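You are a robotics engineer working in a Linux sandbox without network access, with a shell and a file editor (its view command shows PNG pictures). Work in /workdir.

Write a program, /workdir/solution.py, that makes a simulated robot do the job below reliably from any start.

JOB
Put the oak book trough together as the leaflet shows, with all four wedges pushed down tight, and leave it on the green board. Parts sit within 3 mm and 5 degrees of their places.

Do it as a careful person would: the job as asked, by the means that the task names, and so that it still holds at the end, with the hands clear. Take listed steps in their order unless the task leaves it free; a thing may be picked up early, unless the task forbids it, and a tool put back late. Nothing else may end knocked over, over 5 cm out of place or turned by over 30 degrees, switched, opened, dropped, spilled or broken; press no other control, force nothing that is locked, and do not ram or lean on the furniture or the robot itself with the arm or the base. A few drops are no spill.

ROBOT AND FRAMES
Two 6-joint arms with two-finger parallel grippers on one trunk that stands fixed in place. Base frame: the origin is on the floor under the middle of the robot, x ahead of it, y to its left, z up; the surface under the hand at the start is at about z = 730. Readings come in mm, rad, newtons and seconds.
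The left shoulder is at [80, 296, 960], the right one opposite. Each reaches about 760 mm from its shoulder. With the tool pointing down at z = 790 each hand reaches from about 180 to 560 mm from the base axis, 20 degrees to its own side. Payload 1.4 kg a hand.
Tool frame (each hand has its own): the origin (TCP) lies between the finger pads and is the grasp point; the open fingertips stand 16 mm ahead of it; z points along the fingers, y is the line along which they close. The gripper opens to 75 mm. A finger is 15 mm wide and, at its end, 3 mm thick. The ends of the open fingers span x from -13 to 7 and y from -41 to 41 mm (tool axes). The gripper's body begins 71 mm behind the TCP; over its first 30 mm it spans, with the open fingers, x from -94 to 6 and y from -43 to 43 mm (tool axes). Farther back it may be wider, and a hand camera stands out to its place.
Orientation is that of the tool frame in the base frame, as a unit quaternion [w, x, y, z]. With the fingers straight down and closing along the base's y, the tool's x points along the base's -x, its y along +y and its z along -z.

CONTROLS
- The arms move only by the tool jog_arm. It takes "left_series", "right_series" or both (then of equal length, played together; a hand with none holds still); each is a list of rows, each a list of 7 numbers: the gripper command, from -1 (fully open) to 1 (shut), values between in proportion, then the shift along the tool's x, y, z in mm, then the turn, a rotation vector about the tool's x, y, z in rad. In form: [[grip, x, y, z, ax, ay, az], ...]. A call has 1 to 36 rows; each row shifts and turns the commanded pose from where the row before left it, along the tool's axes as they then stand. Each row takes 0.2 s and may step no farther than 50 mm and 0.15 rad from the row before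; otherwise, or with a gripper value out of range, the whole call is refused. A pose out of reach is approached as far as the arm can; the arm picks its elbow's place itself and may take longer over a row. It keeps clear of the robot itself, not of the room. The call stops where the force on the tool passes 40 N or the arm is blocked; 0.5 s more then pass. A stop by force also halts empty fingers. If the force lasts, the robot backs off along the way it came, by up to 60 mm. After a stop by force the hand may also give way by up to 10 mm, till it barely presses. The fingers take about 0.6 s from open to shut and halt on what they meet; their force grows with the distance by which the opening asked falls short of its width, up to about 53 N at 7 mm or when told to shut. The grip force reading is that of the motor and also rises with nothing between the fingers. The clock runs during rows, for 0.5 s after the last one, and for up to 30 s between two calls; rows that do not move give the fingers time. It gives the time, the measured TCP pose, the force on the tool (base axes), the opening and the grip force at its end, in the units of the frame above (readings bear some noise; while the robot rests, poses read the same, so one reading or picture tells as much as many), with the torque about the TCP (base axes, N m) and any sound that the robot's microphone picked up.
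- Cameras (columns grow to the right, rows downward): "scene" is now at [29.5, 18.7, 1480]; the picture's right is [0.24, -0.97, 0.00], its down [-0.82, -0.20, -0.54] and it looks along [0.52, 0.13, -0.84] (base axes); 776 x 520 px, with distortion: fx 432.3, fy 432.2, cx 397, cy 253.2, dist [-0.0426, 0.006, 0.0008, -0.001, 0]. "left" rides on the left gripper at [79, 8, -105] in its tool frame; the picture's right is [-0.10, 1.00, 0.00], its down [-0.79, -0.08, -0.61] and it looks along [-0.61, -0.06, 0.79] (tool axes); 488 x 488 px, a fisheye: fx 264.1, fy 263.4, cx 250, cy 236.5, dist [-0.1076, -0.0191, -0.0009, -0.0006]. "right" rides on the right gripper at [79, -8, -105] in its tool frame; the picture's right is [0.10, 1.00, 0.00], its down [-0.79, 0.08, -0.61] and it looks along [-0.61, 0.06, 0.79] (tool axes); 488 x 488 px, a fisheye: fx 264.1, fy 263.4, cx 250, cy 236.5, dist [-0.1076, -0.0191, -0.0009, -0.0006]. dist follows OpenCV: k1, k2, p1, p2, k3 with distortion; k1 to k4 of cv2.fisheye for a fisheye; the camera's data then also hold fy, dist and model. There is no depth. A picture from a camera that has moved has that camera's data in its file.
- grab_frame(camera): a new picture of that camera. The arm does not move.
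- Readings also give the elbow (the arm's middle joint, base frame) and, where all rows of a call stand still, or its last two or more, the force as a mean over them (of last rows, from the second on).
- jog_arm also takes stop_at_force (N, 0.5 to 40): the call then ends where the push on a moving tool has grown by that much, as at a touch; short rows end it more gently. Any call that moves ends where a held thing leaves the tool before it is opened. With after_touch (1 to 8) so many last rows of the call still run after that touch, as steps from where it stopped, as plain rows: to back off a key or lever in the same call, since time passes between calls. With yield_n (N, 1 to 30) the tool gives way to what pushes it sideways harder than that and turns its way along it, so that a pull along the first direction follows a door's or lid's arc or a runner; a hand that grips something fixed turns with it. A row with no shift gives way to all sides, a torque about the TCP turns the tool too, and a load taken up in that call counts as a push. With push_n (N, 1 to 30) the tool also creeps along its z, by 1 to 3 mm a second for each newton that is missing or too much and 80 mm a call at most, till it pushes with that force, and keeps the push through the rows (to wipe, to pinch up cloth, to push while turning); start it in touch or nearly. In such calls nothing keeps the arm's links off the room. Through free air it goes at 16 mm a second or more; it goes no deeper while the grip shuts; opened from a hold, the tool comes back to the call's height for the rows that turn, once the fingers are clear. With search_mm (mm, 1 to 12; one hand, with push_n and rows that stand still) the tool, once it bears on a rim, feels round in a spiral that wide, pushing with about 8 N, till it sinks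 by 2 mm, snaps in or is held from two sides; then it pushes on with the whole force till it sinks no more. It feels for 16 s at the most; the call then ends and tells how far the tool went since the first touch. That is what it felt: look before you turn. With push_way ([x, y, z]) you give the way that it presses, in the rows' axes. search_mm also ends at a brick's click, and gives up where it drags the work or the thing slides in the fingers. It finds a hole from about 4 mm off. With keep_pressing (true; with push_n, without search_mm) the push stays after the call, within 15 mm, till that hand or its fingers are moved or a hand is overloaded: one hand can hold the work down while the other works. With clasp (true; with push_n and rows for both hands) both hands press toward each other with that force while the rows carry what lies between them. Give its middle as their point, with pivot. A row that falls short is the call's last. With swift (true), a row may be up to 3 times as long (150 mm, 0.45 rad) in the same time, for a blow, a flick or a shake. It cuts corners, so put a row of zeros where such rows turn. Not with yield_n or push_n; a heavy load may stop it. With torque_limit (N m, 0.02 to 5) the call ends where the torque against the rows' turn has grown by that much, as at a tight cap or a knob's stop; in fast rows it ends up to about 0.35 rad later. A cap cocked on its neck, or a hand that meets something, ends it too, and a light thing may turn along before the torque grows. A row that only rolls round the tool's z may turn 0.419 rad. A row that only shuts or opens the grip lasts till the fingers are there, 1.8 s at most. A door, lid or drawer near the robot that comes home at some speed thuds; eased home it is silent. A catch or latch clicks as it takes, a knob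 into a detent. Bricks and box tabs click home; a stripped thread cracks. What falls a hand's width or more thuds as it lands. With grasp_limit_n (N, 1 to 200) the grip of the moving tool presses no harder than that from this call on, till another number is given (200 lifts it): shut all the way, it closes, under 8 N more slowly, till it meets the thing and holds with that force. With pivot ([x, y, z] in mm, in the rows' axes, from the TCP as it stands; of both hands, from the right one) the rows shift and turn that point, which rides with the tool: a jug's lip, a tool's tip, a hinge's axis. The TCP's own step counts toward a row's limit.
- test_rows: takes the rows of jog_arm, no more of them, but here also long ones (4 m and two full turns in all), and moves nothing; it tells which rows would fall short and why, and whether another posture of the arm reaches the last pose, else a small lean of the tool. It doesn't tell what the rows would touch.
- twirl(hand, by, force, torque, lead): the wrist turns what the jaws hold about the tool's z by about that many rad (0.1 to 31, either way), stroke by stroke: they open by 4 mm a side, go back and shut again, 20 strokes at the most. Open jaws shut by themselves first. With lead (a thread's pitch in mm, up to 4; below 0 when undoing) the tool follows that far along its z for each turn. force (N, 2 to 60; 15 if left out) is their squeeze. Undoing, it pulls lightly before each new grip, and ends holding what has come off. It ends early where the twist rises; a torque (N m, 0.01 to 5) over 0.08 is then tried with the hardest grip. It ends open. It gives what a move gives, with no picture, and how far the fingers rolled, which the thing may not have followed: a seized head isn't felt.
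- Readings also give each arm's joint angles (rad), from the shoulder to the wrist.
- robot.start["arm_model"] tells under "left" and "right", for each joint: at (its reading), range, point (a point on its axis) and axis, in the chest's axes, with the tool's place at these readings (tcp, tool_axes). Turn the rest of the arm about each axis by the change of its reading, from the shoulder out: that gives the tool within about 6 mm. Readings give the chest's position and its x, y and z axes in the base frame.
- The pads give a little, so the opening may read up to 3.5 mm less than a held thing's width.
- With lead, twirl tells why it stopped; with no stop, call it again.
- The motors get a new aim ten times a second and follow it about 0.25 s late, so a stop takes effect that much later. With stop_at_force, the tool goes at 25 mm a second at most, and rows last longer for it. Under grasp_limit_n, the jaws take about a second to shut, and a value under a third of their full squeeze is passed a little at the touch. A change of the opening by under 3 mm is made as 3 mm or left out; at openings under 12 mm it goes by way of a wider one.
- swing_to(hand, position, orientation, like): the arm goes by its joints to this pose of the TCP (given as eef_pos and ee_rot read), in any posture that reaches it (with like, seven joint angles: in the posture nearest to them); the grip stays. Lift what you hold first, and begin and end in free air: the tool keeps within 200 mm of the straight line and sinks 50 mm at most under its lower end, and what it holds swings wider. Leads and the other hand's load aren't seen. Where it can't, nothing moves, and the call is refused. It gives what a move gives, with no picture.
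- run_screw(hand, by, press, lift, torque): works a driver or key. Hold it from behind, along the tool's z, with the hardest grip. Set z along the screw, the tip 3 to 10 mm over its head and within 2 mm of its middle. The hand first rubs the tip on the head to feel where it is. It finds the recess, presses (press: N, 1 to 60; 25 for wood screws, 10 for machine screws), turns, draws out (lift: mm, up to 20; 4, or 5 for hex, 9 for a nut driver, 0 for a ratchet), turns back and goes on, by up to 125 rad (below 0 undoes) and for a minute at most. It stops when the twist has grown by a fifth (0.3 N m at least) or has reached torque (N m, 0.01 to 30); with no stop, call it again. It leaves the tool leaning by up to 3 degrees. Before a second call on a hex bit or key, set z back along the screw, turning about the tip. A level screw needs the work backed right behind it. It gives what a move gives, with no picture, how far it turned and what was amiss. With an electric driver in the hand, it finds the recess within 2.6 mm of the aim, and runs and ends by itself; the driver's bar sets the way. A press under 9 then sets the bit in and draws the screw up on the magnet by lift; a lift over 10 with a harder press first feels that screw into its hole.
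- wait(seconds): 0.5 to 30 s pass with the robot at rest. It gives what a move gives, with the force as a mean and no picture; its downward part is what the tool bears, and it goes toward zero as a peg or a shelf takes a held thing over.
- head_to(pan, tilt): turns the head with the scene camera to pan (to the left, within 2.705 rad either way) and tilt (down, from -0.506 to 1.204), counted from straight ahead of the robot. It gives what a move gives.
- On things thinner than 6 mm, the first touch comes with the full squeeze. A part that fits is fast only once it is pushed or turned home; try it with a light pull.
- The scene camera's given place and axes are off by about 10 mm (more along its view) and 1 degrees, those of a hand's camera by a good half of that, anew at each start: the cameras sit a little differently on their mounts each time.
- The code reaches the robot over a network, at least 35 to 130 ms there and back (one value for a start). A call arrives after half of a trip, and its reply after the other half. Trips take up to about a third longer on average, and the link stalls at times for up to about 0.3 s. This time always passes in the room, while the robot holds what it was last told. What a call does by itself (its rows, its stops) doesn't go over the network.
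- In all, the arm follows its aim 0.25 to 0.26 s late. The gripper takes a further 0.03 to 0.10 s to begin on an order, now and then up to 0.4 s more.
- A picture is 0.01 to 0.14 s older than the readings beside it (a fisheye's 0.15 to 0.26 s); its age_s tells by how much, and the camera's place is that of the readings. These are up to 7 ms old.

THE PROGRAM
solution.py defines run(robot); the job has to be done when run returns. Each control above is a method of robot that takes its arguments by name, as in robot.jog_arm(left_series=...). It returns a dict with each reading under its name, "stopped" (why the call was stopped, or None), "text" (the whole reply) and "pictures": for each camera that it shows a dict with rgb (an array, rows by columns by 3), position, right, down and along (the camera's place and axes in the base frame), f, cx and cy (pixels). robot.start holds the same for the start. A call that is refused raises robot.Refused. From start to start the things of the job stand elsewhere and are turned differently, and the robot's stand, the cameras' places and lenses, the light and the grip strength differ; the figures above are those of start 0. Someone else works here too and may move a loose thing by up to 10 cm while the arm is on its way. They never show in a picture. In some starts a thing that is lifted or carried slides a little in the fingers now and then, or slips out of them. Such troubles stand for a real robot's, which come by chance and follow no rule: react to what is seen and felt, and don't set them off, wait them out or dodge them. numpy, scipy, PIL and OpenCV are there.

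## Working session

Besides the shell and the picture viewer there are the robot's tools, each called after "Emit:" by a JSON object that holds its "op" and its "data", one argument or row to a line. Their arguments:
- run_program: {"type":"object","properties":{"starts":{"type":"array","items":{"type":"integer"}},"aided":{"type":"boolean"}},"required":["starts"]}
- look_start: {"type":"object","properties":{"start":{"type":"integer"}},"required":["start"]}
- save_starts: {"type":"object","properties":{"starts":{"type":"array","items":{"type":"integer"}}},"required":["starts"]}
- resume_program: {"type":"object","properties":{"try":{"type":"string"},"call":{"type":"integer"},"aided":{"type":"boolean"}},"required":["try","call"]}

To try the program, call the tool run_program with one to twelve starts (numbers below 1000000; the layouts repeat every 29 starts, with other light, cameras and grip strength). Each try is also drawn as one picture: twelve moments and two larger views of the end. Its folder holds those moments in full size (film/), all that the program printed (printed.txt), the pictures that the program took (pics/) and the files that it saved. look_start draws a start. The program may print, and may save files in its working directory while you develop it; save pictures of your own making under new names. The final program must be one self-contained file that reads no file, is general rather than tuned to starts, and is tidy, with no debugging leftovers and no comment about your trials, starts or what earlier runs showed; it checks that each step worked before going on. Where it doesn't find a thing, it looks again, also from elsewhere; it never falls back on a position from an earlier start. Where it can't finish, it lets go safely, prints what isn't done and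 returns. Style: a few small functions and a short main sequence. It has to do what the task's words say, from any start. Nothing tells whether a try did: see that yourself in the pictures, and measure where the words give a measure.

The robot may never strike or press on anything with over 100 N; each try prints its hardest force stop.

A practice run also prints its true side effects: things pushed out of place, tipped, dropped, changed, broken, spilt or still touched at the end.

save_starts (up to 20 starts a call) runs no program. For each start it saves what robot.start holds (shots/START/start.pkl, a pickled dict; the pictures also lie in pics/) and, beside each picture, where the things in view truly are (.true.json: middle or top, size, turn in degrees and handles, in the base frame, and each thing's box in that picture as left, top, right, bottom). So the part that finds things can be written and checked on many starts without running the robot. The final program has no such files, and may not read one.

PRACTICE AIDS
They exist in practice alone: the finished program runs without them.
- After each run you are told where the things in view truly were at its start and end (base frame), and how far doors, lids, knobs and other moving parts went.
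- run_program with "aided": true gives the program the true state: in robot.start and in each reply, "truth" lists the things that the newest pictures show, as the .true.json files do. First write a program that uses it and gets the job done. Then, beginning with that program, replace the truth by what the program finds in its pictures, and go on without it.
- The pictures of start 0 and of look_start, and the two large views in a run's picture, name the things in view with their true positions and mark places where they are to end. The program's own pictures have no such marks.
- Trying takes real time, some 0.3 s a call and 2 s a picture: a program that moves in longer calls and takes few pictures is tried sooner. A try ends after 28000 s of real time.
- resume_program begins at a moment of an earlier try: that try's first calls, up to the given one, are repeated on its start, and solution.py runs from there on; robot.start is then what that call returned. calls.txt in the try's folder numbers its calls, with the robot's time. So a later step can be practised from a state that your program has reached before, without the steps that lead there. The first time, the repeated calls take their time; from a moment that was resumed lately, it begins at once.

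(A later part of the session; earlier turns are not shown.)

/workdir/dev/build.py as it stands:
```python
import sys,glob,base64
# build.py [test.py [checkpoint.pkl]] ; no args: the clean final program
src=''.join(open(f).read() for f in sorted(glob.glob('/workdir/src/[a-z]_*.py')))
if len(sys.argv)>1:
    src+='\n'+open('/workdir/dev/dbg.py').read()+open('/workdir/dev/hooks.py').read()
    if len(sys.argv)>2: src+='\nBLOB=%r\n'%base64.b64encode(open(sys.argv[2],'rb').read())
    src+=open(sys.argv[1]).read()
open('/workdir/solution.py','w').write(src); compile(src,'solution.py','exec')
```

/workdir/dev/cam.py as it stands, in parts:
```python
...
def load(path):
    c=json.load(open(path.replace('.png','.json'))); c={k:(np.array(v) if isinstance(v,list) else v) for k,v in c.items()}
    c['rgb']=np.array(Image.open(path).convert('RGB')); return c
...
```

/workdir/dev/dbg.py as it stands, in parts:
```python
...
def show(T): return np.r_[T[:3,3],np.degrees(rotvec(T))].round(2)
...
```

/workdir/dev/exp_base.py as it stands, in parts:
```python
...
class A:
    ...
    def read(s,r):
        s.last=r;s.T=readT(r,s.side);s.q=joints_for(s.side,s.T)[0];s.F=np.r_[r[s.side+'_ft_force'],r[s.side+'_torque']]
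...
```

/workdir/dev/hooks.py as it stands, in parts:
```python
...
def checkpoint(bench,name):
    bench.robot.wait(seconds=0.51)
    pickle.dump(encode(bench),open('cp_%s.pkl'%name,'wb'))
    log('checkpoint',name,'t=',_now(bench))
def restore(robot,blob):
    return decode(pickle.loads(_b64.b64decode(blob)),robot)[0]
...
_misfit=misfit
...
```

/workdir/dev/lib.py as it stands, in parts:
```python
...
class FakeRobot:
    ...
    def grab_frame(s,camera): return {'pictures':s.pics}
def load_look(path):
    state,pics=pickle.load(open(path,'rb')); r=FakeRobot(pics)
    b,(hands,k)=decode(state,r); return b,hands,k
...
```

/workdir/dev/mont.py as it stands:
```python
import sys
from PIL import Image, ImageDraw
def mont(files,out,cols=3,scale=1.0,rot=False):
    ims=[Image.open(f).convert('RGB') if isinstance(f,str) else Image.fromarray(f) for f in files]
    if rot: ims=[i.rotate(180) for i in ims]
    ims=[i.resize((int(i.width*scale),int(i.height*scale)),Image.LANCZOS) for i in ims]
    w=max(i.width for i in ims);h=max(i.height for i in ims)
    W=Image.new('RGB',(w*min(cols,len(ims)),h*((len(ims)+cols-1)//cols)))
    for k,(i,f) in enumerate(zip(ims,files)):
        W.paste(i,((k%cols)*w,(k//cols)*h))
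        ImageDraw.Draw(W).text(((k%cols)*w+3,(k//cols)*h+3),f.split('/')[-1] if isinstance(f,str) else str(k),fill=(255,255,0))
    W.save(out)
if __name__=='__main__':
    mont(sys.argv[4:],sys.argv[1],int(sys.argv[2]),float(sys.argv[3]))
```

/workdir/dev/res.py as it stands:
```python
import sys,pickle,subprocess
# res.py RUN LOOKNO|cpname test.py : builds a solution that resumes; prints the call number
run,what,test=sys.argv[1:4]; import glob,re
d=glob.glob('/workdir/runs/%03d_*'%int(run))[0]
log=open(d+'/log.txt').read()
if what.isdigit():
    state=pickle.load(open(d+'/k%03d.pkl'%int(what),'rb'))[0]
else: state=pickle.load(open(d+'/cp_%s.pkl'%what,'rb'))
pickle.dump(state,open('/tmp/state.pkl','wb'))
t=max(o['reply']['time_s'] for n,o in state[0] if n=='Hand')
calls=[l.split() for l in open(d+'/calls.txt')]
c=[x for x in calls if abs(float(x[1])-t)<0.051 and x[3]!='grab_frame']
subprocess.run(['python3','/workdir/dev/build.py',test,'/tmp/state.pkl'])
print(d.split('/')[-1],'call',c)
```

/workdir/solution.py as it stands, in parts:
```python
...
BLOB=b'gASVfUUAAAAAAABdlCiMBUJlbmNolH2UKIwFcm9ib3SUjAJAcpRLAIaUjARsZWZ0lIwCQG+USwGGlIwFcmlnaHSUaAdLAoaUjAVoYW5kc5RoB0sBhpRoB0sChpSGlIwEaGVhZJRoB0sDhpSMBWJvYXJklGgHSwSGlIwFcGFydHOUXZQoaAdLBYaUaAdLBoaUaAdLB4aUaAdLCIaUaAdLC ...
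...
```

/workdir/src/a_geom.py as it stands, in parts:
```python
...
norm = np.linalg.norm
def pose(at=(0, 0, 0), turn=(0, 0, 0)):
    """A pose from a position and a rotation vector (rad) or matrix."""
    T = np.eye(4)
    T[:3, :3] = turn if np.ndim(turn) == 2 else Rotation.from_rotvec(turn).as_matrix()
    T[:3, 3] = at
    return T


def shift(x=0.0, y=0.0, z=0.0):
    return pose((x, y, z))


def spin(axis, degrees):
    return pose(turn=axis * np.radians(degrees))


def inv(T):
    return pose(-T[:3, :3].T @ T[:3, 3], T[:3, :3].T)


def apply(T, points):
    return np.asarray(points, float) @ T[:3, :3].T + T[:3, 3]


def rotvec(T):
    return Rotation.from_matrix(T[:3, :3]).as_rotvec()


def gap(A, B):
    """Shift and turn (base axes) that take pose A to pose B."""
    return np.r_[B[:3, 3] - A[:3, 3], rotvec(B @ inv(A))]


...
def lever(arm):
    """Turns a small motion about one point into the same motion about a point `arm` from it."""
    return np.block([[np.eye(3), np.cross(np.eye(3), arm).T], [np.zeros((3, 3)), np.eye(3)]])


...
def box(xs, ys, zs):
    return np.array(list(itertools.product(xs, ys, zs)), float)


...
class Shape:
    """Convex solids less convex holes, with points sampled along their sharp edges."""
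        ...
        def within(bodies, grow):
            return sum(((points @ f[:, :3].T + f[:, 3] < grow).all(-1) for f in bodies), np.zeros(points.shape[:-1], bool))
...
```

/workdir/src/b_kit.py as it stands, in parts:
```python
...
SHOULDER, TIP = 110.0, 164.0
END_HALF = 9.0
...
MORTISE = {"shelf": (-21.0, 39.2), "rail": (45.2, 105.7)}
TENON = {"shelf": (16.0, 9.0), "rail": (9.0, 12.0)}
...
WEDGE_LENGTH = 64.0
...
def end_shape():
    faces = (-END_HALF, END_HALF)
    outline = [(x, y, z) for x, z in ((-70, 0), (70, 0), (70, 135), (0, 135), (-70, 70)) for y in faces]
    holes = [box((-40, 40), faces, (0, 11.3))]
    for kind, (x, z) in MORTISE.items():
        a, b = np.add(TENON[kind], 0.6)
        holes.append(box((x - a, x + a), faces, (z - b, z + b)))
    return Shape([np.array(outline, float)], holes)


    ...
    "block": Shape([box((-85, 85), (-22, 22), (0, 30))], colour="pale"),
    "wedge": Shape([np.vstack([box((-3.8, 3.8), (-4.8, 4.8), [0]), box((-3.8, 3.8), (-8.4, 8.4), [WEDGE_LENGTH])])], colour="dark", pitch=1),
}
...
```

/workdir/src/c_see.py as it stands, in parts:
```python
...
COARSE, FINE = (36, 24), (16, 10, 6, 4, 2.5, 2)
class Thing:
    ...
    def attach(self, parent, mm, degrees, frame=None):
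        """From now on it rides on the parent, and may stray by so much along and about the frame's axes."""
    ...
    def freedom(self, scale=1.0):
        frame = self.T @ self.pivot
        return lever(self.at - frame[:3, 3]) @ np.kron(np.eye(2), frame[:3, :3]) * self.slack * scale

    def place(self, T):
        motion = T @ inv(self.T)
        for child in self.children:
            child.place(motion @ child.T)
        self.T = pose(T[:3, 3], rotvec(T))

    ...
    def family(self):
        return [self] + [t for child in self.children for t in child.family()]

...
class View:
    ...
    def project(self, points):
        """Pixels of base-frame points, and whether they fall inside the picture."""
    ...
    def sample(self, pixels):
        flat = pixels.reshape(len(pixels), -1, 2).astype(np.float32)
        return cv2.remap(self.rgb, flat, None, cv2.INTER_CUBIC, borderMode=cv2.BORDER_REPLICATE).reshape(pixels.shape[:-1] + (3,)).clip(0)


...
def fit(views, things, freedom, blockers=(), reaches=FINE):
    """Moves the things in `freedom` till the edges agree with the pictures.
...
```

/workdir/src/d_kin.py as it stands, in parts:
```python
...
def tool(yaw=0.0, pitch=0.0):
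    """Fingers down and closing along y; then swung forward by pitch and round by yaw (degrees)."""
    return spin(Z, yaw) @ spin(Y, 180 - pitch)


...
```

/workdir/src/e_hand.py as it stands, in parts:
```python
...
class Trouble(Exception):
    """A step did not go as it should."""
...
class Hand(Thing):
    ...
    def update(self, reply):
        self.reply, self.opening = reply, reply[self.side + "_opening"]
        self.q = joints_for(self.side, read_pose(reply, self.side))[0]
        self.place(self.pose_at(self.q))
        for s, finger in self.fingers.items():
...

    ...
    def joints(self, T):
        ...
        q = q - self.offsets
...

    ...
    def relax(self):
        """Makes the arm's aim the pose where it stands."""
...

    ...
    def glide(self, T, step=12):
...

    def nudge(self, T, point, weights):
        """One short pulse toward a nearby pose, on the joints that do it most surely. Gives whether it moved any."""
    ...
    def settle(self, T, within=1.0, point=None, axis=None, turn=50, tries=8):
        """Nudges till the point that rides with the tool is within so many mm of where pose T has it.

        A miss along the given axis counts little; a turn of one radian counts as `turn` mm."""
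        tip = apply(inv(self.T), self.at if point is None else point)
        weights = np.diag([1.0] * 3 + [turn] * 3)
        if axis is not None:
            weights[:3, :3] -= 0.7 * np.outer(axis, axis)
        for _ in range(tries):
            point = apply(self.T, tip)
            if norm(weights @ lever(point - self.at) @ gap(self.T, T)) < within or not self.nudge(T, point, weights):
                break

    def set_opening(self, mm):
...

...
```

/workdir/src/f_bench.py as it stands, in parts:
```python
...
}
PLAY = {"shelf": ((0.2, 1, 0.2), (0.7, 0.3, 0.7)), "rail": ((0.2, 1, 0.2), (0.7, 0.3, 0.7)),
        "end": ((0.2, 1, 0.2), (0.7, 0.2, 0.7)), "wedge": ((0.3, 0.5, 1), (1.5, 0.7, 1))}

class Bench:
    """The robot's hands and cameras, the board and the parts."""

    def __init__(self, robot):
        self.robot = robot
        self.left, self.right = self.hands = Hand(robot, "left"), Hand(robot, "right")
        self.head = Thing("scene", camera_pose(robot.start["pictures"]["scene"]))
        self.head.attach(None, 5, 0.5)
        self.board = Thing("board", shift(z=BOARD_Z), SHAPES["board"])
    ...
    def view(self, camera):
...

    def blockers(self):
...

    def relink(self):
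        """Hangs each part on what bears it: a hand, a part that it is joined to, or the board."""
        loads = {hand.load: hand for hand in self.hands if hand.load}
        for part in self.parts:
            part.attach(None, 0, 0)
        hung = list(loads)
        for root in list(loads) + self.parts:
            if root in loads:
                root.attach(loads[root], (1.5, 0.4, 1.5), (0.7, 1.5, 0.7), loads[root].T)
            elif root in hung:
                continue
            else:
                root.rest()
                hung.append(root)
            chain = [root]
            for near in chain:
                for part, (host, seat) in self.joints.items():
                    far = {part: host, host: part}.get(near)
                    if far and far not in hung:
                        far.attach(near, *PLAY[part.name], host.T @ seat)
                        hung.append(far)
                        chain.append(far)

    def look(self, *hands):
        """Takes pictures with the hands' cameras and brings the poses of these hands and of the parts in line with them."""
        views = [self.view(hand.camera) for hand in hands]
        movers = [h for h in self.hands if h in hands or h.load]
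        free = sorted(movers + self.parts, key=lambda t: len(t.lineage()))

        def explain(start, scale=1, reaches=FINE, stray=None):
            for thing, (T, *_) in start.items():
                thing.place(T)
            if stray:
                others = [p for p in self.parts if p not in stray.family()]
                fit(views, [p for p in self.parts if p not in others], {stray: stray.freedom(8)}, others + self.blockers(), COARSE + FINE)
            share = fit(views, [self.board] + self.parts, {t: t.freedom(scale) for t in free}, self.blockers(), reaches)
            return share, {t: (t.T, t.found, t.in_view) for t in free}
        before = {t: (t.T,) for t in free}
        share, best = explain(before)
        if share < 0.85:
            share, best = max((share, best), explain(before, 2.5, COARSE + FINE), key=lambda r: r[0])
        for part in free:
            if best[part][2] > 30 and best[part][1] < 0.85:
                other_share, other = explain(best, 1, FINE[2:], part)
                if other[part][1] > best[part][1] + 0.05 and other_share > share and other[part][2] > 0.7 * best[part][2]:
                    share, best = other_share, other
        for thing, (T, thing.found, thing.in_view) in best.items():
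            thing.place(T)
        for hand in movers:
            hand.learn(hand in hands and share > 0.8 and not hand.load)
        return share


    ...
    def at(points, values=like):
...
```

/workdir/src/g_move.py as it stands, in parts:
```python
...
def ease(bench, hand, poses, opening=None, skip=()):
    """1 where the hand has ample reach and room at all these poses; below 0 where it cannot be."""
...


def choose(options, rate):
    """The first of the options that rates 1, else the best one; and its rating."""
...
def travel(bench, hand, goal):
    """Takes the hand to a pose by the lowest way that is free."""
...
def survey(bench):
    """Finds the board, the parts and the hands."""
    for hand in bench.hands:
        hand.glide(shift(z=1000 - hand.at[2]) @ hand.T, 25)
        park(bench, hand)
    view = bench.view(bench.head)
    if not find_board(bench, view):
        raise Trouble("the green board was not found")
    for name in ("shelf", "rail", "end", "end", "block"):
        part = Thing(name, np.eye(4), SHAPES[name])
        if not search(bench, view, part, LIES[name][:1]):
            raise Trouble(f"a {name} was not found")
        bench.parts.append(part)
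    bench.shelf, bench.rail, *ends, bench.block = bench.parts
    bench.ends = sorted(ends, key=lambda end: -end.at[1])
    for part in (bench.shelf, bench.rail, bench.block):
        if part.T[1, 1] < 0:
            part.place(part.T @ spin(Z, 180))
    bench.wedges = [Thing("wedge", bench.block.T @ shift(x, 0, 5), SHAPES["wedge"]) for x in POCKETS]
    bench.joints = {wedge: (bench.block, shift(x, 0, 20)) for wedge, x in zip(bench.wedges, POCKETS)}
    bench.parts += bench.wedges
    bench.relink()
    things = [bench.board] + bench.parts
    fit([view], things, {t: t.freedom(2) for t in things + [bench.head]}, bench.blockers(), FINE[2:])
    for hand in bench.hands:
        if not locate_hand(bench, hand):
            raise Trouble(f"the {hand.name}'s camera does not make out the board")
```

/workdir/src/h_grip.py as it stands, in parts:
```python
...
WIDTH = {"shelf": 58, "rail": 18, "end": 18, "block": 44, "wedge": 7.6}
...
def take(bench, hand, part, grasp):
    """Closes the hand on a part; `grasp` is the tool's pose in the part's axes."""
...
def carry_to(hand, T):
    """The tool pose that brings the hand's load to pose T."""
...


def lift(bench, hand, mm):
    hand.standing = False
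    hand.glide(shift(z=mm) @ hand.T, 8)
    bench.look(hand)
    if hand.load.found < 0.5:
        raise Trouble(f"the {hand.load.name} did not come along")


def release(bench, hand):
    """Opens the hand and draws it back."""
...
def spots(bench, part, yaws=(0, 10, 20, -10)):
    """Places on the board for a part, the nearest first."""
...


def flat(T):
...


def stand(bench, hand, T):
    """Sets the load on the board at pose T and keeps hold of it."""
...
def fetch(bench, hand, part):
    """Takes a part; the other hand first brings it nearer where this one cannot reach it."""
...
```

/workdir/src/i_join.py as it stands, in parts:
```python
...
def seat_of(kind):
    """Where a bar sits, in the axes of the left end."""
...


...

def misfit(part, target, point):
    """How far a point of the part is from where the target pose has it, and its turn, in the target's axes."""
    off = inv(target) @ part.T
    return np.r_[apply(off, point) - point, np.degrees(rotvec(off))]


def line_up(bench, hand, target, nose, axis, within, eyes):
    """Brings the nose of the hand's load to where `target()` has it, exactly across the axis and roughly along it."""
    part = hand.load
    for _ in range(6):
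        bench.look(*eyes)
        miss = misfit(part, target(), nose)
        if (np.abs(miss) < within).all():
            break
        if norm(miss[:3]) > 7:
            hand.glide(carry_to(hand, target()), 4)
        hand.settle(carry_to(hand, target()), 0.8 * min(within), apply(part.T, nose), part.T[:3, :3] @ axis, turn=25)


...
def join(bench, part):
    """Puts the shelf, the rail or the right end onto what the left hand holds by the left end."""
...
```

View /tmp/a.png

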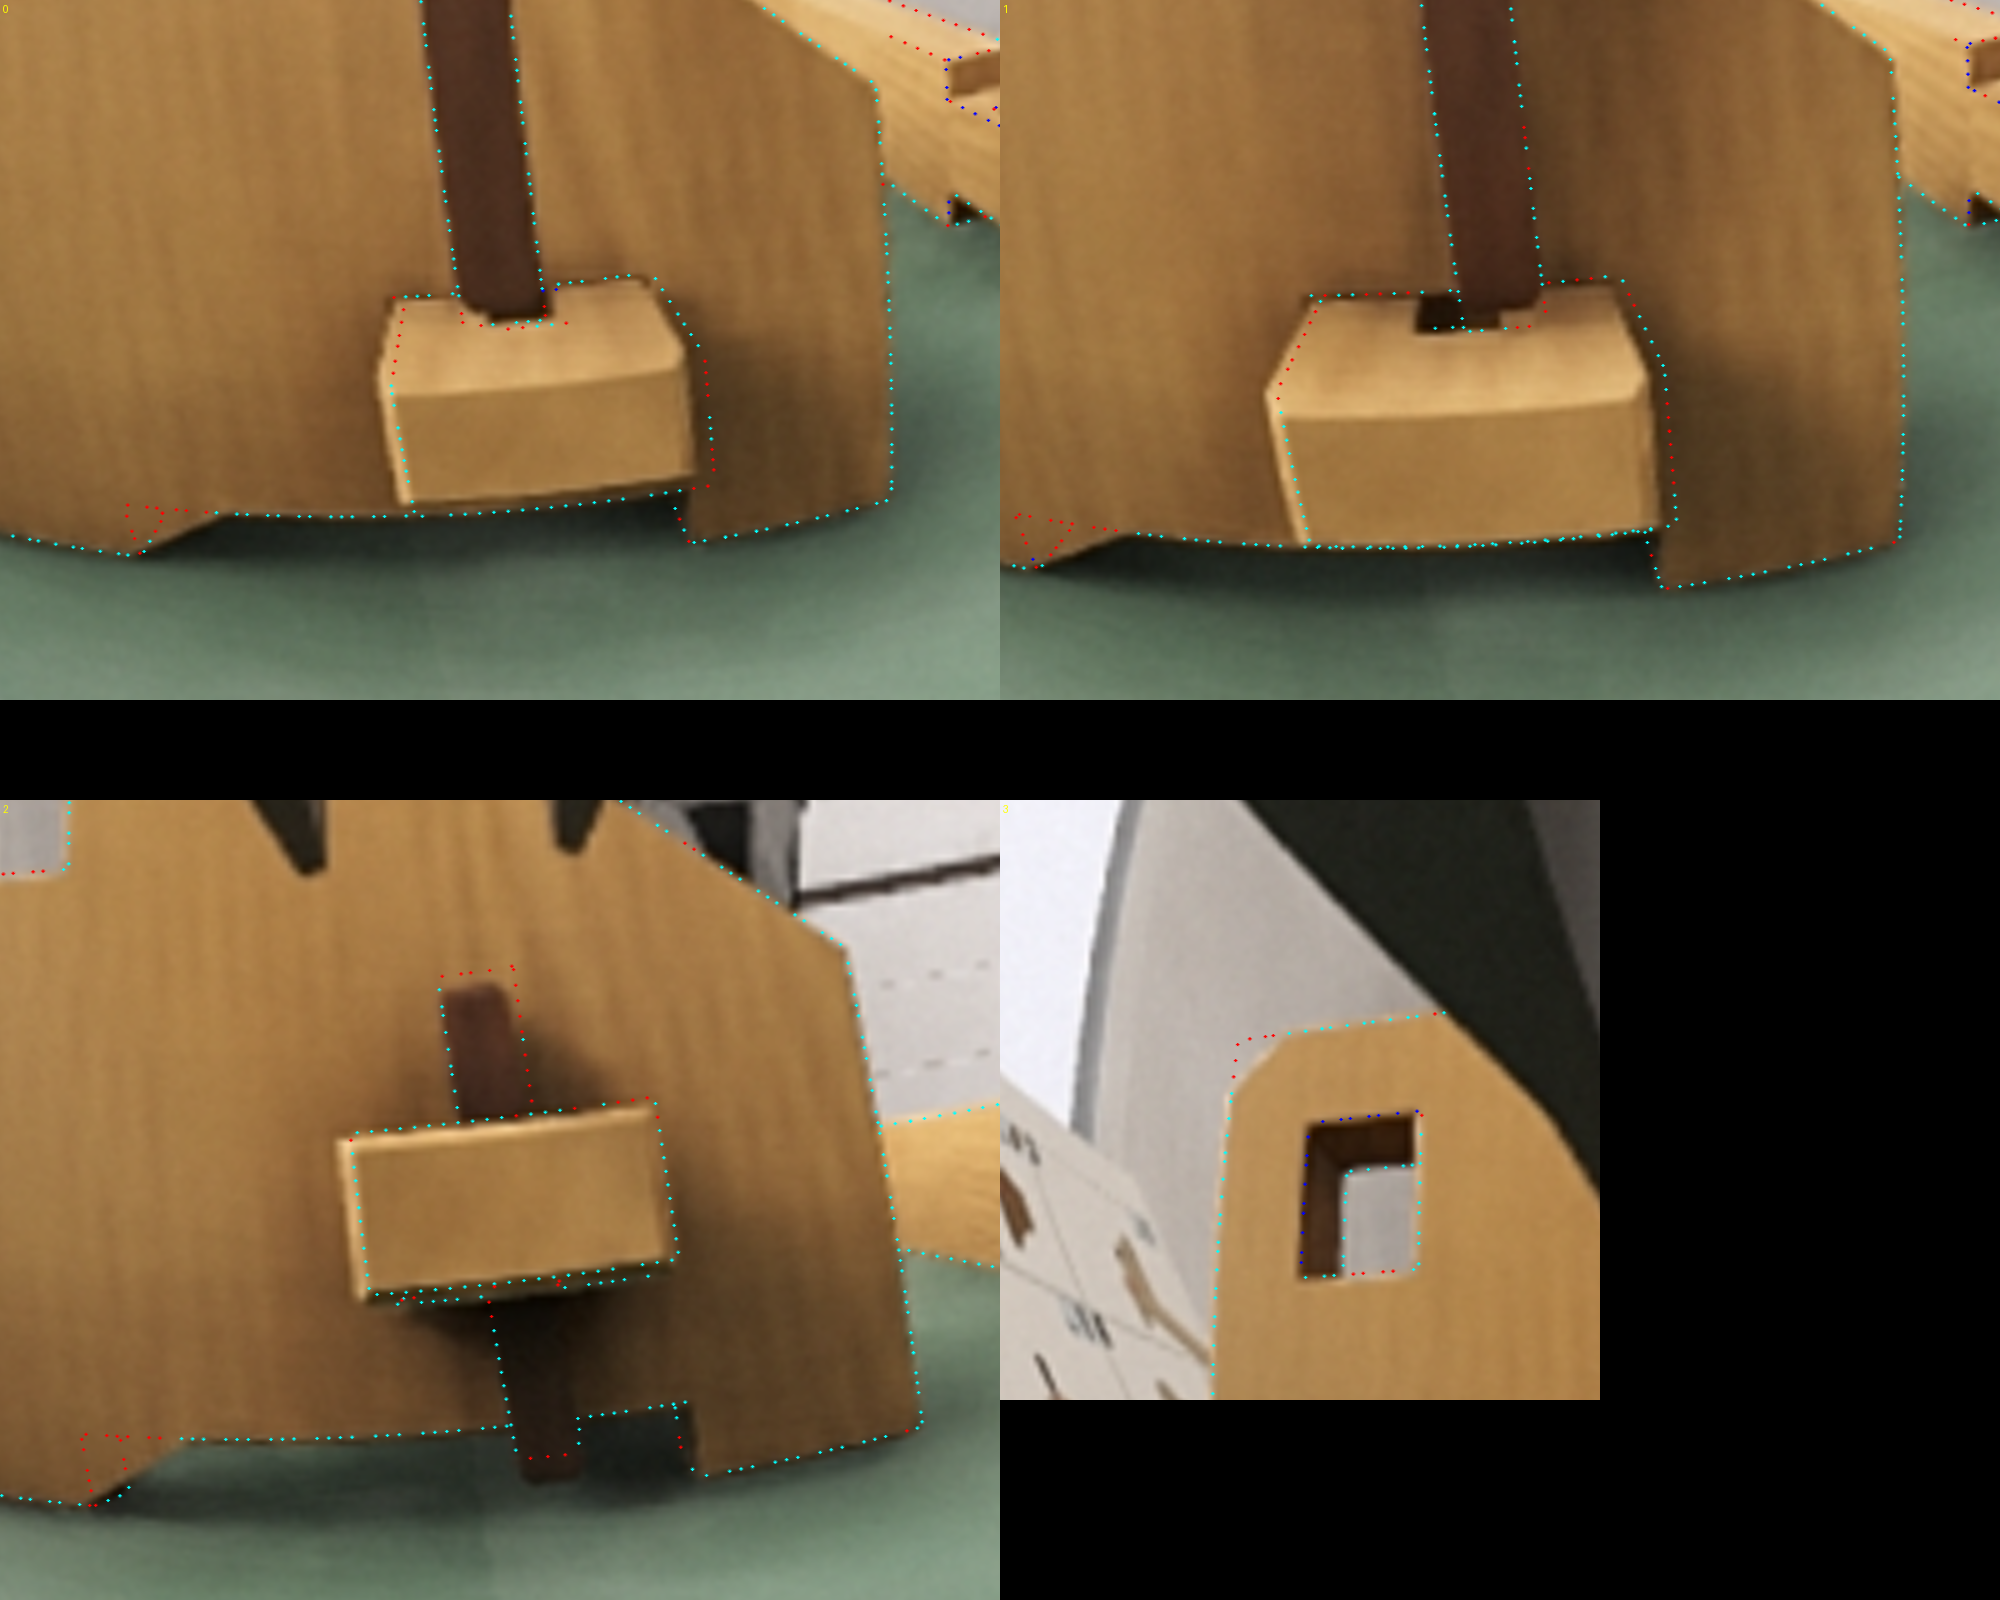

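```bash
cd /workdir; cat > /tmp/o.py <<'EOF'
exec(open('/workdir/dev/lib.py').read())
# rectified view of the end's outer face, and of the wedge
ims=[]
for k in (0,15):
    b,hands,_=load_look('runs/024_start4/k%03d.pkl'%k); b.look(*hands)
    v=b.view(hands[0].camera); end=b.ends[0]
    s=6; xs=np.arange(80,-80,-1/s); zs=np.arange(145,-8,-1/s)
    P=np.stack([xs[None]+0*zs[:,None],np.full((len(zs),len(xs)),9.),zs[:,None]+0*xs[None]],-1)
    im=v.sample(v.project(apply(end.T,P))[0]).clip(0,255).astype(np.uint8)
    for x in range(-80,81,10):
        for z in range(0,141,10): cv2.circle(im,(int((80-x)*s),int((145-z)*s)),1,(0,0,255),-1)
    ims.append(im)
mont(ims,'/tmp/a.png',2)
for k in (0,1,2,6):
    b,hands,_=load_look('runs/024_start4/k%03d.pkl'%k); b.look(*hands); v=b.view(hands[0].camera); end=b.ends[0]; s=b.shelf
    T0=s.T
    for dx in (0,1,2):
        s.place(T0@shift(y=119)@spin(Z,-dx*1.27)@shift(y=-119))
        fit([v],[s],{s:s.freedom(4)},[p for p in b.parts if p is not s]+b.blockers(),FINE[3:])
        print(k,dx,apply(inv(end.T)@s.T,[0,135,9]),show(inv(end.T)@s.T),s.found)
EOF
python3 /tmp/o.py
```

```text
0 0 [-22.56  18.55  48.37] [ -21.88 -116.33   37.68    0.72   -0.11    0.28] 0.6491228070175439
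0 1 [-22.56  18.55  48.37] [ -21.88 -116.33   37.68    0.72   -0.11    0.28] 0.8360655737704918
0 2 [-22.56  18.55  48.37] [ -21.88 -116.33   37.68    0.72   -0.11    0.28] 0.8688524590163934
1 0 [-22.48  16.43  48.89] [ -22.21 -118.39   37.45    1.04   -0.1     0.1 ] 0.7619047619047619
1 1 [-22.48  16.43  48.89] [ -22.21 -118.39   37.45    1.04   -0.1     0.1 ] 0.9538461538461539
1 2 [-22.48  16.43  48.89] [ -22.21 -118.39   37.45    1.04   -0.1     0.1 ] 0.9384615384615385
2 0 [-22.44  16.72  48.68] [ -22.51 -118.29   39.74   -0.03   -0.01   -0.03] 0.6142857142857143
2 1 [-22.44  16.72  48.68] [ -22.51 -118.29   39.74   -0.03   -0.01   -0.03] 0.9565217391304348
2 2 [-22.44  16.72  48.68] [ -22.51 -118.29   39.74   -0.03   -0.01   -0.03] 0.9411764705882353
6 0 [-21.84  16.19  48.32] [ -24.18 -119.02   43.84   -1.92   -0.06   -1.  ] 0.9375
6 1 [-21.84  16.19  48.32] [ -24.18 -119.02   43.84   -1.92   -0.06   -1.  ] 0.9375
6 2 [-21.84  16.19  48.32] [ -24.18 -119.02   43.84   -1.92   -0.06   -1.  ] 0.5692307692307692
```

View /tmp/a.png

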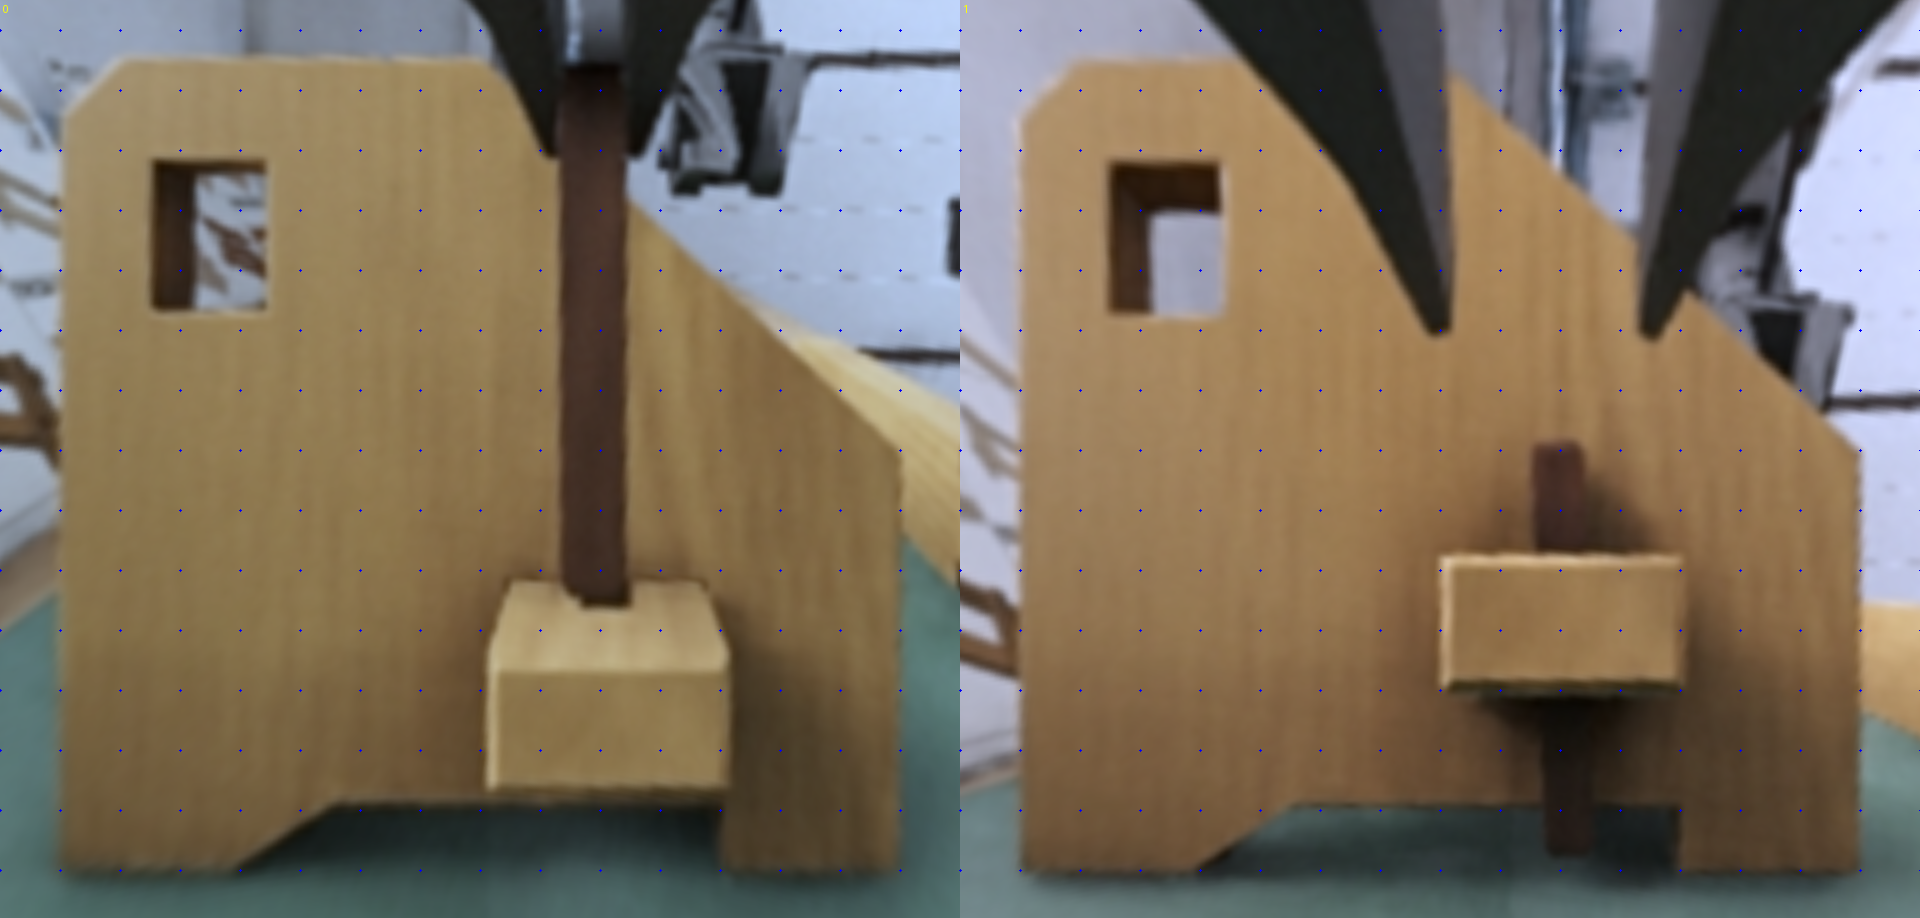

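```bash
cd /workdir; python3 - <<'EOF'
p='src/b_kit.py'; s=open(p).read()
s=s.replace("((-70, 0), (70, 0), (70, 135), (0, 135), (-70, 70))","((-70, 0), (70, 0), (70, 125), (60, 135), (0, 135), (-70, 70))")
s=s.replace("    holes = [box((-40, 40), faces, (0, 11.3))]","    holes = [np.vstack([box((-40, 40), faces, [0]), box((-40, 25), faces, [11.3])])]")
s=s.replace('''    "wedge": Shape([np.vstack([box((-3.8, 3.8), (-4.8, 4.8), [0]), box((-3.8, 3.8), (-8.4, 8.4), [WEDGE_LENGTH])])], colour="dark", pitch=1),''',
'''    "wedge": Shape([np.vstack([box((-x, x), (-y, y), [z]) for x, y, z in
                               ((3, 4.1, 0), (3.8, 4.85, 0.8), (3.8, 8.35, 63.2), (3, 7.6, WEDGE_LENGTH))])], colour="dark", pitch=1),''')
open(p,'w').write(s)

p='src/f_bench.py'; s=open(p).read()
old=s[s.index("PLAY = {"):s.index("class Bench")]
new='''# For each kind of joined part: the point that it turns about, how far it may stray between two looks, and in all (mm, degrees).
JOINTS_PLAY = {
    "shelf": ((0, 119, 0), (0.2, 1, 0.2, 1, 0.3, 1), (0.3, 60, 0.3, 4, 2, 4)),
    "rail": ((0, 119, 0), (0.2, 1, 0.2, 1, 0.3, 1), (0.3, 60, 0.3, 4, 2, 4)),
    "end": ((-21, 0, 39), (0.2, 1, 0.2, 1, 0.2, 1), (0.3, 60, 0.3, 4, 2, 4)),
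    "wedge": ((0, 0, 30), (0.3, 0.5, 1.5, 1.5, 0.7, 1), (0.5, 2, 50, 6, 2, 3)),
}


'''
s=s.replace(old,new)
old=s[s.index("                for part, (host, seat) in self.joints.items():"):s.index("    def look(")]
new='''                for part, (host, seat) in self.joints.items():
                    far = {part: host, host: part}.get(near)
                    if far and far not in hung:
                        point, stray, limit = JOINTS_PLAY[part.name]
                        frame = host.T @ seat @ pose(point)
                        off = misfit(part, host.T @ seat, point).clip(np.negative(limit), limit)
                        motion = frame @ pose(off[:3], np.radians(off[3:])) @ inv(part.T @ pose(point))
                        far.place((motion if far is part else inv(motion)) @ far.T)
                        far.attach(near, stray[:3], stray[3:], frame)
                        hung.append(far)
                        chain.append(far)

'''
s=s.replace(old,new)
s=s.replace('''        views = [self.view(hand.camera) for hand in hands]
        movers''','''        views = [self.view(hand.camera) for hand in hands]
        self.relink()
        movers''')
s=s.replace('''class Bench:''','''def misfit(part, target, point=(0, 0, 0)):
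    """How far a point of the part is from where the target pose has it, and its turn in degrees, in the target's axes."""
    off = inv(target) @ part.T
    return np.r_[apply(off, point) - point, np.degrees(rotvec(off))]


class Bench:''')
open(p,'w').write(s)
p='src/i_join.py'; s=open(p).read()
s=s.replace(s[s.index("def misfit"):s.index("def line_up")],"")
open(p,'w').write(s)
EOF
cat > /tmp/o.py <<'EOF'
exec(open('/workdir/dev/lib.py').read())
def fix(b):
    for p,(h,seat) in list(b.joints.items()):
        b.joints[p]=(h,seat_of('shelf')) if p.name=='shelf' else (h,seat@shift(z=-15))
for run,ks in (('024',(0,1,2,3,4,6,7,10,14)),('021',(35,40,43,44))):
  for k in ks:
    b,hands,_=load_look('runs/%s_start4/k%03d.pkl'%(run,k)); fix(b); sh=b.look(*hands); end=b.ends[0]; s=b.shelf
    print(run,k,'%.2f'%sh,apply(inv(end.T)@s.T,[0,135,9]),misfit(s,end.T@seat_of('shelf'),(0,119,0)),' '.join('%s%.2f/%d'%(p.name[0],p.found,p.in_view) for p in b.parts if p.in_view>10))
EOF
python3 /tmp/o.py
```

```text
024 0 0.89 [-21.2   16.84  47.97] [-0.28  0.95 -0.42  0.7  -0.33 -0.48] s0.91/58 r0.65/71 e0.97/266 w0.91/99
024 1 0.90 [-21.34  16.56  48.67] [-0.32  0.72  0.19  1.02 -0.09  0.03] s0.98/65 r0.64/73 e0.94/283 w0.88/102
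024 2 0.94 [-21.23  16.59  48.49] [-0.31  0.54  0.38 -0.33 -0.01 -0.29] s0.99/68 r0.84/68 e0.98/288 w0.84/101
024 3 0.94 [-21.2   16.47  48.41] [-0.3   0.37  0.39 -0.62  0.04 -0.35] s1.00/70 r0.86/69 e0.98/291 w0.84/102
024 4 0.94 [-21.2   16.38  48.2 ] [-0.31  0.16  0.39 -1.39  0.04 -0.36] s0.99/67 r0.88/72 e0.97/316 w0.82/98
024 6 0.93 [-21.23  15.98  48.07] [-0.32 -0.32  0.43 -1.99  0.08 -0.29] s0.99/72 r0.81/70 e0.97/293 w0.85/100
024 7 0.91 [-20.95  20.26  47.52] [-0.29  3.94 -0.07 -2.14 -0.07 -1.25] s0.60/67 r0.93/61 e0.97/315 w0.85/92
024 10 0.91 [-20.92  15.68  48.13] [-0.37 -0.64  0.52 -2.09 -0.09 -1.64] s0.79/66 r0.87/71 e0.96/274 w0.85/66
024 14 0.86 [-20.1   16.11  47.83] [-0.39 -0.05  0.01 -1.39 -0.1  -4.64] s0.38/61 r0.93/91 e0.92/290 w0.85/65
021 35 0.93 [-20.52  14.79  47.87] [ 0.31 -1.23 -0.3  -0.09  0.54 -0.29] s1.00/232 r0.78/129 e0.93/94
021 40 0.99 [-20.56  14.56  48.33] [ 0.27 -1.12 -0.42  1.98  0.57 -0.25] s1.00/223 e0.98/175
021 43 0.96 [-20.57  15.17  48.13] [ 0.28 -0.72 -0.28  0.73  0.47 -0.26] s1.00/228 e1.00/23 e0.90/184
021 44 0.89 [-21.95  13.37  48.95] [-1.35 -2.15 -0.04  2.86 -0.52 -1.79] s0.96/171 r0.97/177 e0.98/52 e0.89/53 b0.32/38 w0.60/25 w0.00/21 w1.00/21 w0.91/11
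```

```bash
cd /workdir; python3 - <<'EOF'
p='src/f_bench.py'; s=open(p).read()
old=s[s.index("# For each kind of joined"):s.index("def misfit")]
new='''# For each kind of joined part: the point that it turns about, how far it may stray between two looks, and its limits (mm, degrees).
TENON_PLAY = (0.2, 1, 0.2, 1, 0.3, 1), (-0.3, -60, -0.3, -4, -2, -4), (0.3, 0, 0.3, 4, 2, 4)
PLAY = {"shelf": ((0, 119, 0), *TENON_PLAY), "rail": ((0, 119, 0), *TENON_PLAY), "end": ((-21, 0, 39), *TENON_PLAY),
        "wedge": ((0, 0, 30), (0.3, 0.5, 1.5, 1.5, 0.7, 1), (-0.4, -2, -3, -6, -2, -3), (0.4, 2, 45, 6, 2, 3))}


'''
s=s.replace(old,new)
s=s.replace("point, stray, limit = JOINTS_PLAY[part.name]","point, stray, *limits = PLAY[part.name]").replace(".clip(np.negative(limit), limit)",".clip(*limits)")
open(p,'w').write(s)
p='src/g_move.py'; s=open(p).read()
s=s.replace("(bench.block, shift(x, 0, 20))","(bench.block, shift(x, 0, 5))")
open(p,'w').write(s)
p='src/e_hand.py'; s=open(p).read()
s=s.replace('''            weights[:3, :3] -= 0.7 * np.outer(axis, axis)
        for _ in range(tries):
            point = apply(self.T, tip)
            if norm(weights @ lever(point - self.at) @ gap(self.T, T)) < within or not self.nudge(T, point, weights):
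                break
''','''            weights[:3, :3] -= 0.6 * np.outer(axis, axis)
        for _ in range(tries):
            point = apply(self.T, tip)
            if norm(weights @ lever(point - self.at) @ gap(self.T, T)) < within or not self.nudge(T, point, weights):
                break

    def press(self, way, newtons):
        """Pushes along a direction (base axes) for a moment."""
        rows = [[self.grip, 0, 0, 0, 0, 0, 0]] * 12
        self.update(self.robot.jog_arm(**{self.side + "_series": rows}, push_n=newtons, push_way=(way @ self.T[:3, :3]).tolist()))
        self.relax()
''')
open(p,'w').write(s)
EOF
cat > src/i_join.py <<'EOF'


# ---------------------------------------------------------------- tenons into mortises

ENTRY = TIP - SHOULDER


def seat_of(kind):
    """Where a bar or the right end sits, in the axes of the left end."""
    if kind == "end":
        return shift(y=-2 * (SHOULDER + END_HALF))
    return shift(MORTISE[kind][0], -SHOULDER - END_HALF, MORTISE[kind][1])


def feed(bench, hand, target, nose, axis, within, eyes):
    """Leads the nose of the hand's load into its hole. `target(depth)` is the load's pose that many mm in, along its axis."""
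    part = hand.load

    def aim(depth, tries, aside=0):
        goal = carry_to(hand, target(depth) @ shift(x=aside))
        hand.settle(goal, 0.8 * within[0], apply(part.T, nose), part.T[:3, :3] @ axis, 50 if part.name == "end" else 22, tries)

    def miss_at(depth):
        bench.look(*eyes)
        check_hold(hand)
        miss = misfit(part, target(depth), nose)
        if norm(miss[:3]) > 30:
            raise Trouble(f"the hole for the {part.name} is not where it was")
        return miss
    for _ in range(3):
        for _ in range(5):
            miss = miss_at(-3)
            if (np.abs(miss) < within).all():
                break
            if norm(miss[:3]) > 8:
                hand.glide(carry_to(hand, target(-7)), 4)
            aim(-3, 6)
        lead = hand.lead.copy()
        aim(-0.5, 3)
        for aside in (0, 0, 1, -1):
            aim(3, 2, aside)
            aim(7, 2, aside)
            hand.lead = lead.copy()
            if miss_at(0)[:3] @ axis > 3:
                return
        hand.glide(carry_to(hand, target(-7)), 3)
    raise Trouble(f"the {part.name} does not enter")


def join(bench, part):
    """Puts the shelf, the rail or the right end onto what the left hand holds by the left end."""
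    (left, right), end = bench.hands, bench.ends[0]
    host = bench.shelf if part.name == "end" else end
    seat = seat_of(part.name) if host is end else inv(seat_of("shelf")) @ seat_of("end")
    nose = (0, TIP, 0) if host is end else (12, END_HALF, 72)

    def target(depth):
        return host.T @ seat @ shift(y=depth - ENTRY)
    fetch(bench, right, part)
    lift(bench, right, 8 if part.name == "end" else 25)
    fetch(bench, left, end)

    def approach(site):
        return [carry_to(right, site @ seat_of(part.name) @ shift(y=-short)) for short in (0, ENTRY + 16 + max(0, site[1, 3] - end.at[1]))]
    ours = [p for p in bench.parts if p in end.family() or p is part]
    site, _ = choose(spots(bench, end, (0, -10)), lambda T: min(
        ease(bench, right, approach(T), skip=ours), ease(bench, left, [carry_to(left, T)], skip=ours)))
    travel(bench, right, approach(site)[1])
    stand(bench, left, site @ spin(X, -1 if part.name == "end" else 0))
    bench.look(left, right)
    right.glide(carry_to(right, target(-9)))
    feed(bench, right, target, nose, Y, (0.9, 2.5, 0.9, 2, 1.3, 2), bench.hands)
    for depth in (30, ENTRY + 3, ENTRY + 7, ENTRY + 10, ENTRY + 10):
        right.glide(carry_to(right, target(depth)), 5)
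        bench.look(left, right)
        if misfit(part, target(ENTRY), nose)[1] > -0.8:
            break
    else:
        raise Trouble(f"the {part.name} does not go home")
    bench.joints[part] = host, seat
    release(bench, right)
EOF
cat > src/j_wedge.py <<'EOF'


# ---------------------------------------------------------------- wedges

TIGHT = 45.0
LOW_GRASP = shift(0, -7, 42.5) @ tool(-90, -45)


def head_grasp(side, pitch):
    return shift(0, side * 8, 65) @ tool(-90 * side, pitch)


def slot_of(kind, side):
    """Where a tight wedge sits, in the bar's axes."""
    return shift(0, side * 135.35, TENON[kind][1]) @ spin(X, -3.2 * side) @ shift(z=-TIGHT)


def entering(kind, side, depth, short=0.0):
    """A wedge whose tip is so far down its slot, leaning away from the end, in the bar's axes."""
    return shift(0, side * (135.35 + short / 2), TENON[kind][1]) @ spin(X, -9 * side) @ shift(z=-depth)


def push_grasp(side, pitch):
    """The tool's pose, in the wedge's axes, with the shut fingertips on its head."""
    return shift(0, side * 2, WEDGE_LENGTH) @ spin(X, -11 * side) @ tool(0, pitch) @ shift(z=-16)


def set_wedge(bench, hand, bar):
    """Starts the wedge that the hand holds into the bar's slot on its side, and lets it slide down."""
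    wedge, side = hand.load, hand.sign

    def target(depth):
        joined = bar if side > 0 else bench.ends[1]
        host, seat = bench.joints[joined]
        return bar.T @ entering(bar.name, side, depth, -misfit(joined, host.T @ seat, PLAY[joined.name][0])[1])
    travel(bench, hand, carry_to(hand, target(-20) @ shift(y=25 * side)))
    bench.look(hand)
    hand.glide(carry_to(hand, target(-10) @ shift(y=4 * side)), 6)
    feed(bench, hand, target, (0, 0, 0), -Z, (0.6, 1.2, 2, 3, 2.5, 2.5), [hand])
    hand.glide(carry_to(hand, target(17)), 3)
    bench.joints[wedge] = bar, slot_of(bar.name, side)
    wedge.place(bar.T @ slot_of(bar.name, side) @ shift(z=5))
    release(bench, hand)


def draw_wedge(bench, wedge, grasp):
    take(bench, bench.right, wedge, grasp)
    del bench.joints[wedge]
    bench.relink()
    lift(bench, bench.right, 50)


def hand_over(bench, giver, taker, grasp):
    wedge = giver.load
    places = [bench.board.T @ shift(x, y, z) @ spin(Z, yaw) for z in (70, 110, 160) for yaw in (0, 20, -20)
              for x in (-40, 0, -80, 40) for y in (-100, -60, -140, -20, -180, 20, 60)]
    place, _ = choose(places, lambda T: min(ease(bench, giver, [carry_to(giver, T)]) / 1,
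                                            ease(bench, taker, [T @ grasp, T @ grasp @ shift(z=-65)], 22, [wedge])))
    travel(bench, giver, carry_to(giver, place))
    bench.look(giver)
    take(bench, taker, wedge, grasp)
    release(bench, giver)
EOF
python3 - <<'EOF'
p='/workdir/src/h_grip.py'; s=open(p).read()
s=s.replace('''def lift(bench, hand, mm):
    hand.standing = False
    hand.glide(shift(z=mm) @ hand.T, 8)
    bench.look(hand)
    if hand.load.found < 0.5:
        raise Trouble(f"the {hand.load.name} did not come along")
''','''def check_hold(hand):
    part = hand.load
    if hand.opening < WIDTH[part.name] - 4.5 or part.found < 0.4:
        raise Trouble(f"the {hand.name} has lost the {part.name}")


def lift(bench, hand, mm):
    hand.standing = False
    hand.glide(shift(z=mm) @ hand.T, 8)
    bench.look(hand)
    check_hold(hand)
''')
s=s.replace('''        hand.standing = False
        travel(bench, hand, shift(z=7) @ carry_to(hand, T))''','''        if hand.standing:
            lift(bench, hand, 8)
        travel(bench, hand, shift(z=7) @ carry_to(hand, T))''')
open(p,'w').write(s)
EOF
cat > /tmp/t4.py <<'EOF'
def run(robot):
    b=restore(robot,BLOB); L,R=b.hands
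    for p,(h,seat) in list(b.joints.items()):
        b.joints[p]=(h,seat_of('shelf')) if p.name=='shelf' else (h,seat@shift(z=-15))
    w=L.load; bar=b.shelf; end=b.ends[0]
    def state():
        log('   wedge',_misfit(w,bar.T@slot_of('shelf',1),(0,0,45)),'shelf',_misfit(bar,end.T@seat_of('shelf'),(0,119,0)),'end',show(end.T))
        log('   truth',[(t['name'],t.get('centre')) for t in robot.grab_frame(camera='scene').get('truth',[]) if t['name'] in('trough shelf','trough end','dark wedge')])
    set_wedge(b,L,bar); state()
    L.set_opening(0)
    g=push_grasp(1,25)
    travel(b,L,w.T@g@shift(z=-30)); b.look(L); state()
    for n in (8,15,25,30):
        L.glide(w.T@g@shift(z=-8),5); L.settle(w.T@g@shift(z=-2),1.5); b.look(L); log('tip',show(inv(w.T)@L.T@shift(z=16)))
        L.press(-w.T[:3,2],n); b.look(L); log(n,'tip',show(inv(w.T)@L.T@shift(z=16)))
        L.glide(L.T@shift(z=-20),6); b.look(L); state()
    checkpoint(b,'pushed')
    fetch(b,L,end); lift(b,L,15)
    L.glide(carry_to(L,shift(z=10)@flat(end.T)),4); b.look(L,R); state()
    robot.wait(seconds=5); b.look(L,R); state()
EOF
python3 dev/res.py 21 handed /tmp/t4.py
```

```text
021_start4 call [['182', '218.7', 's', 'jog_arm']]
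```

Emit:
{"op": "resume_program", "data": {
  "try": "021_start4",
  "call": 182,
  "aided": true
}}

```text
start 4: the program crashed; ended at 219 s after 0 calls; force stops 0; side effects: trough wedge00 is still touched; picture: runs/025_start4/film.png
truly, at the start (base frame, mm): green board top [444.0, -24.0, 740.0], turned -90.0 degrees; trough shelf middle [479.0, -24.0, 749.0], turned -90.0 degrees; trough rail middle [339.0, -24.0, 762.0], turned -90.0 degrees; trough end middle [475.0, 221.0, 808.0], turned -90.0 degrees; dark wedge middle [384.0, -359.0, 777.0], turned -90.0 degrees; dark wedge middle [424.0, -359.0, 777.0], turned -90.0 degrees; trough end middle [474.0, -269.0, 808.0], turned -90.0 degrees; dark wedge middle [464.0, -359.0, 777.0], turned -90.0 degrees; dark wedge middle [504.0, -359.0, 777.0], turned -90.0 degrees; wedge block middle [444.0, -359.0, 755.0], turned -90.0 degrees; split spindle middle [564.0, -635.0, 812.0], turned -90.0 degrees; turned knob middle [575.0, -712.0, 923.0], turned -90.0 degrees; split spindle middle [616.0, -635.0, 812.0], turned 10.0 degrees; spindle middle [575.0, -760.0, 826.0], turned -90.0 degrees; spindle block middle [590.0, -635.0, 741.0], turned -90.0 degrees; top rail middle [575.0, -830.0, 896.0], turned -90.0 degrees
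truly, at the end (base frame, mm): green board top [444.0, -24.0, 740.0], turned -90.0 degrees; trough shelf middle [451.0, 76.0, 767.0], turned -91.0 degrees; trough rail middle [339.0, -24.0, 762.0], turned -90.0 degrees; trough end middle [474.0, 193.0, 809.0], turned -91.0 degrees; dark wedge middle [365.0, -125.0, 842.0], turned -89.0 degrees; trough end middle [474.0, -269.0, 808.0], turned -90.0 degrees; dark wedge middle [464.0, -359.0, 777.0], turned -90.0 degrees; dark wedge middle [504.0, -359.0, 777.0], turned -90.0 degrees; book trough parts board middle [444.0, -24.0, 735.0], turned -90.0 degrees; wedge block middle [444.0, -359.0, 755.0], turned -90.0 degrees; book trough leaflet middle [749.0, 7.0, 863.0], turned -85.0 degrees
Traceback (most recent call last):
  File "solution.py", line 1276, in run
    set_wedge(b,L,bar); state()
    ~~~~~~~~~^^^^^^^^^
  File "solution.py", line 1256, in g
    log(name,*[x.name if isinstance(x,Thing) else x for x in a if isinstance(x,(Thing,int,float,str))]); return f(*a,**k)
                                                                                                                ~^^^^^^^^
  File "solution.py", line 1149, in set_wedge
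    travel(bench, hand, carry_to(hand, target(-20) @ shift(y=25 * side)))
    ~~~~~~^^^^^^^^^^^^^^^^^^^^^^^^^^^^^^^^^^^^^^^^^^^^^^^^^^^^^^^^^^^^^^^
  File "solution.py", line 844, in travel
    raise Trouble(f"the {hand.name} cannot reach its place")
<run_path>.Trouble: the left hand cannot reach its place
```

```bash
cd /workdir; cat runs/025_start4/log.txt | cut -c1-260
```

```text
set_wedge left hand shelf
    misfit [-1.17 -1.45 -0.41  2.68 -0.52 -1.75]
```

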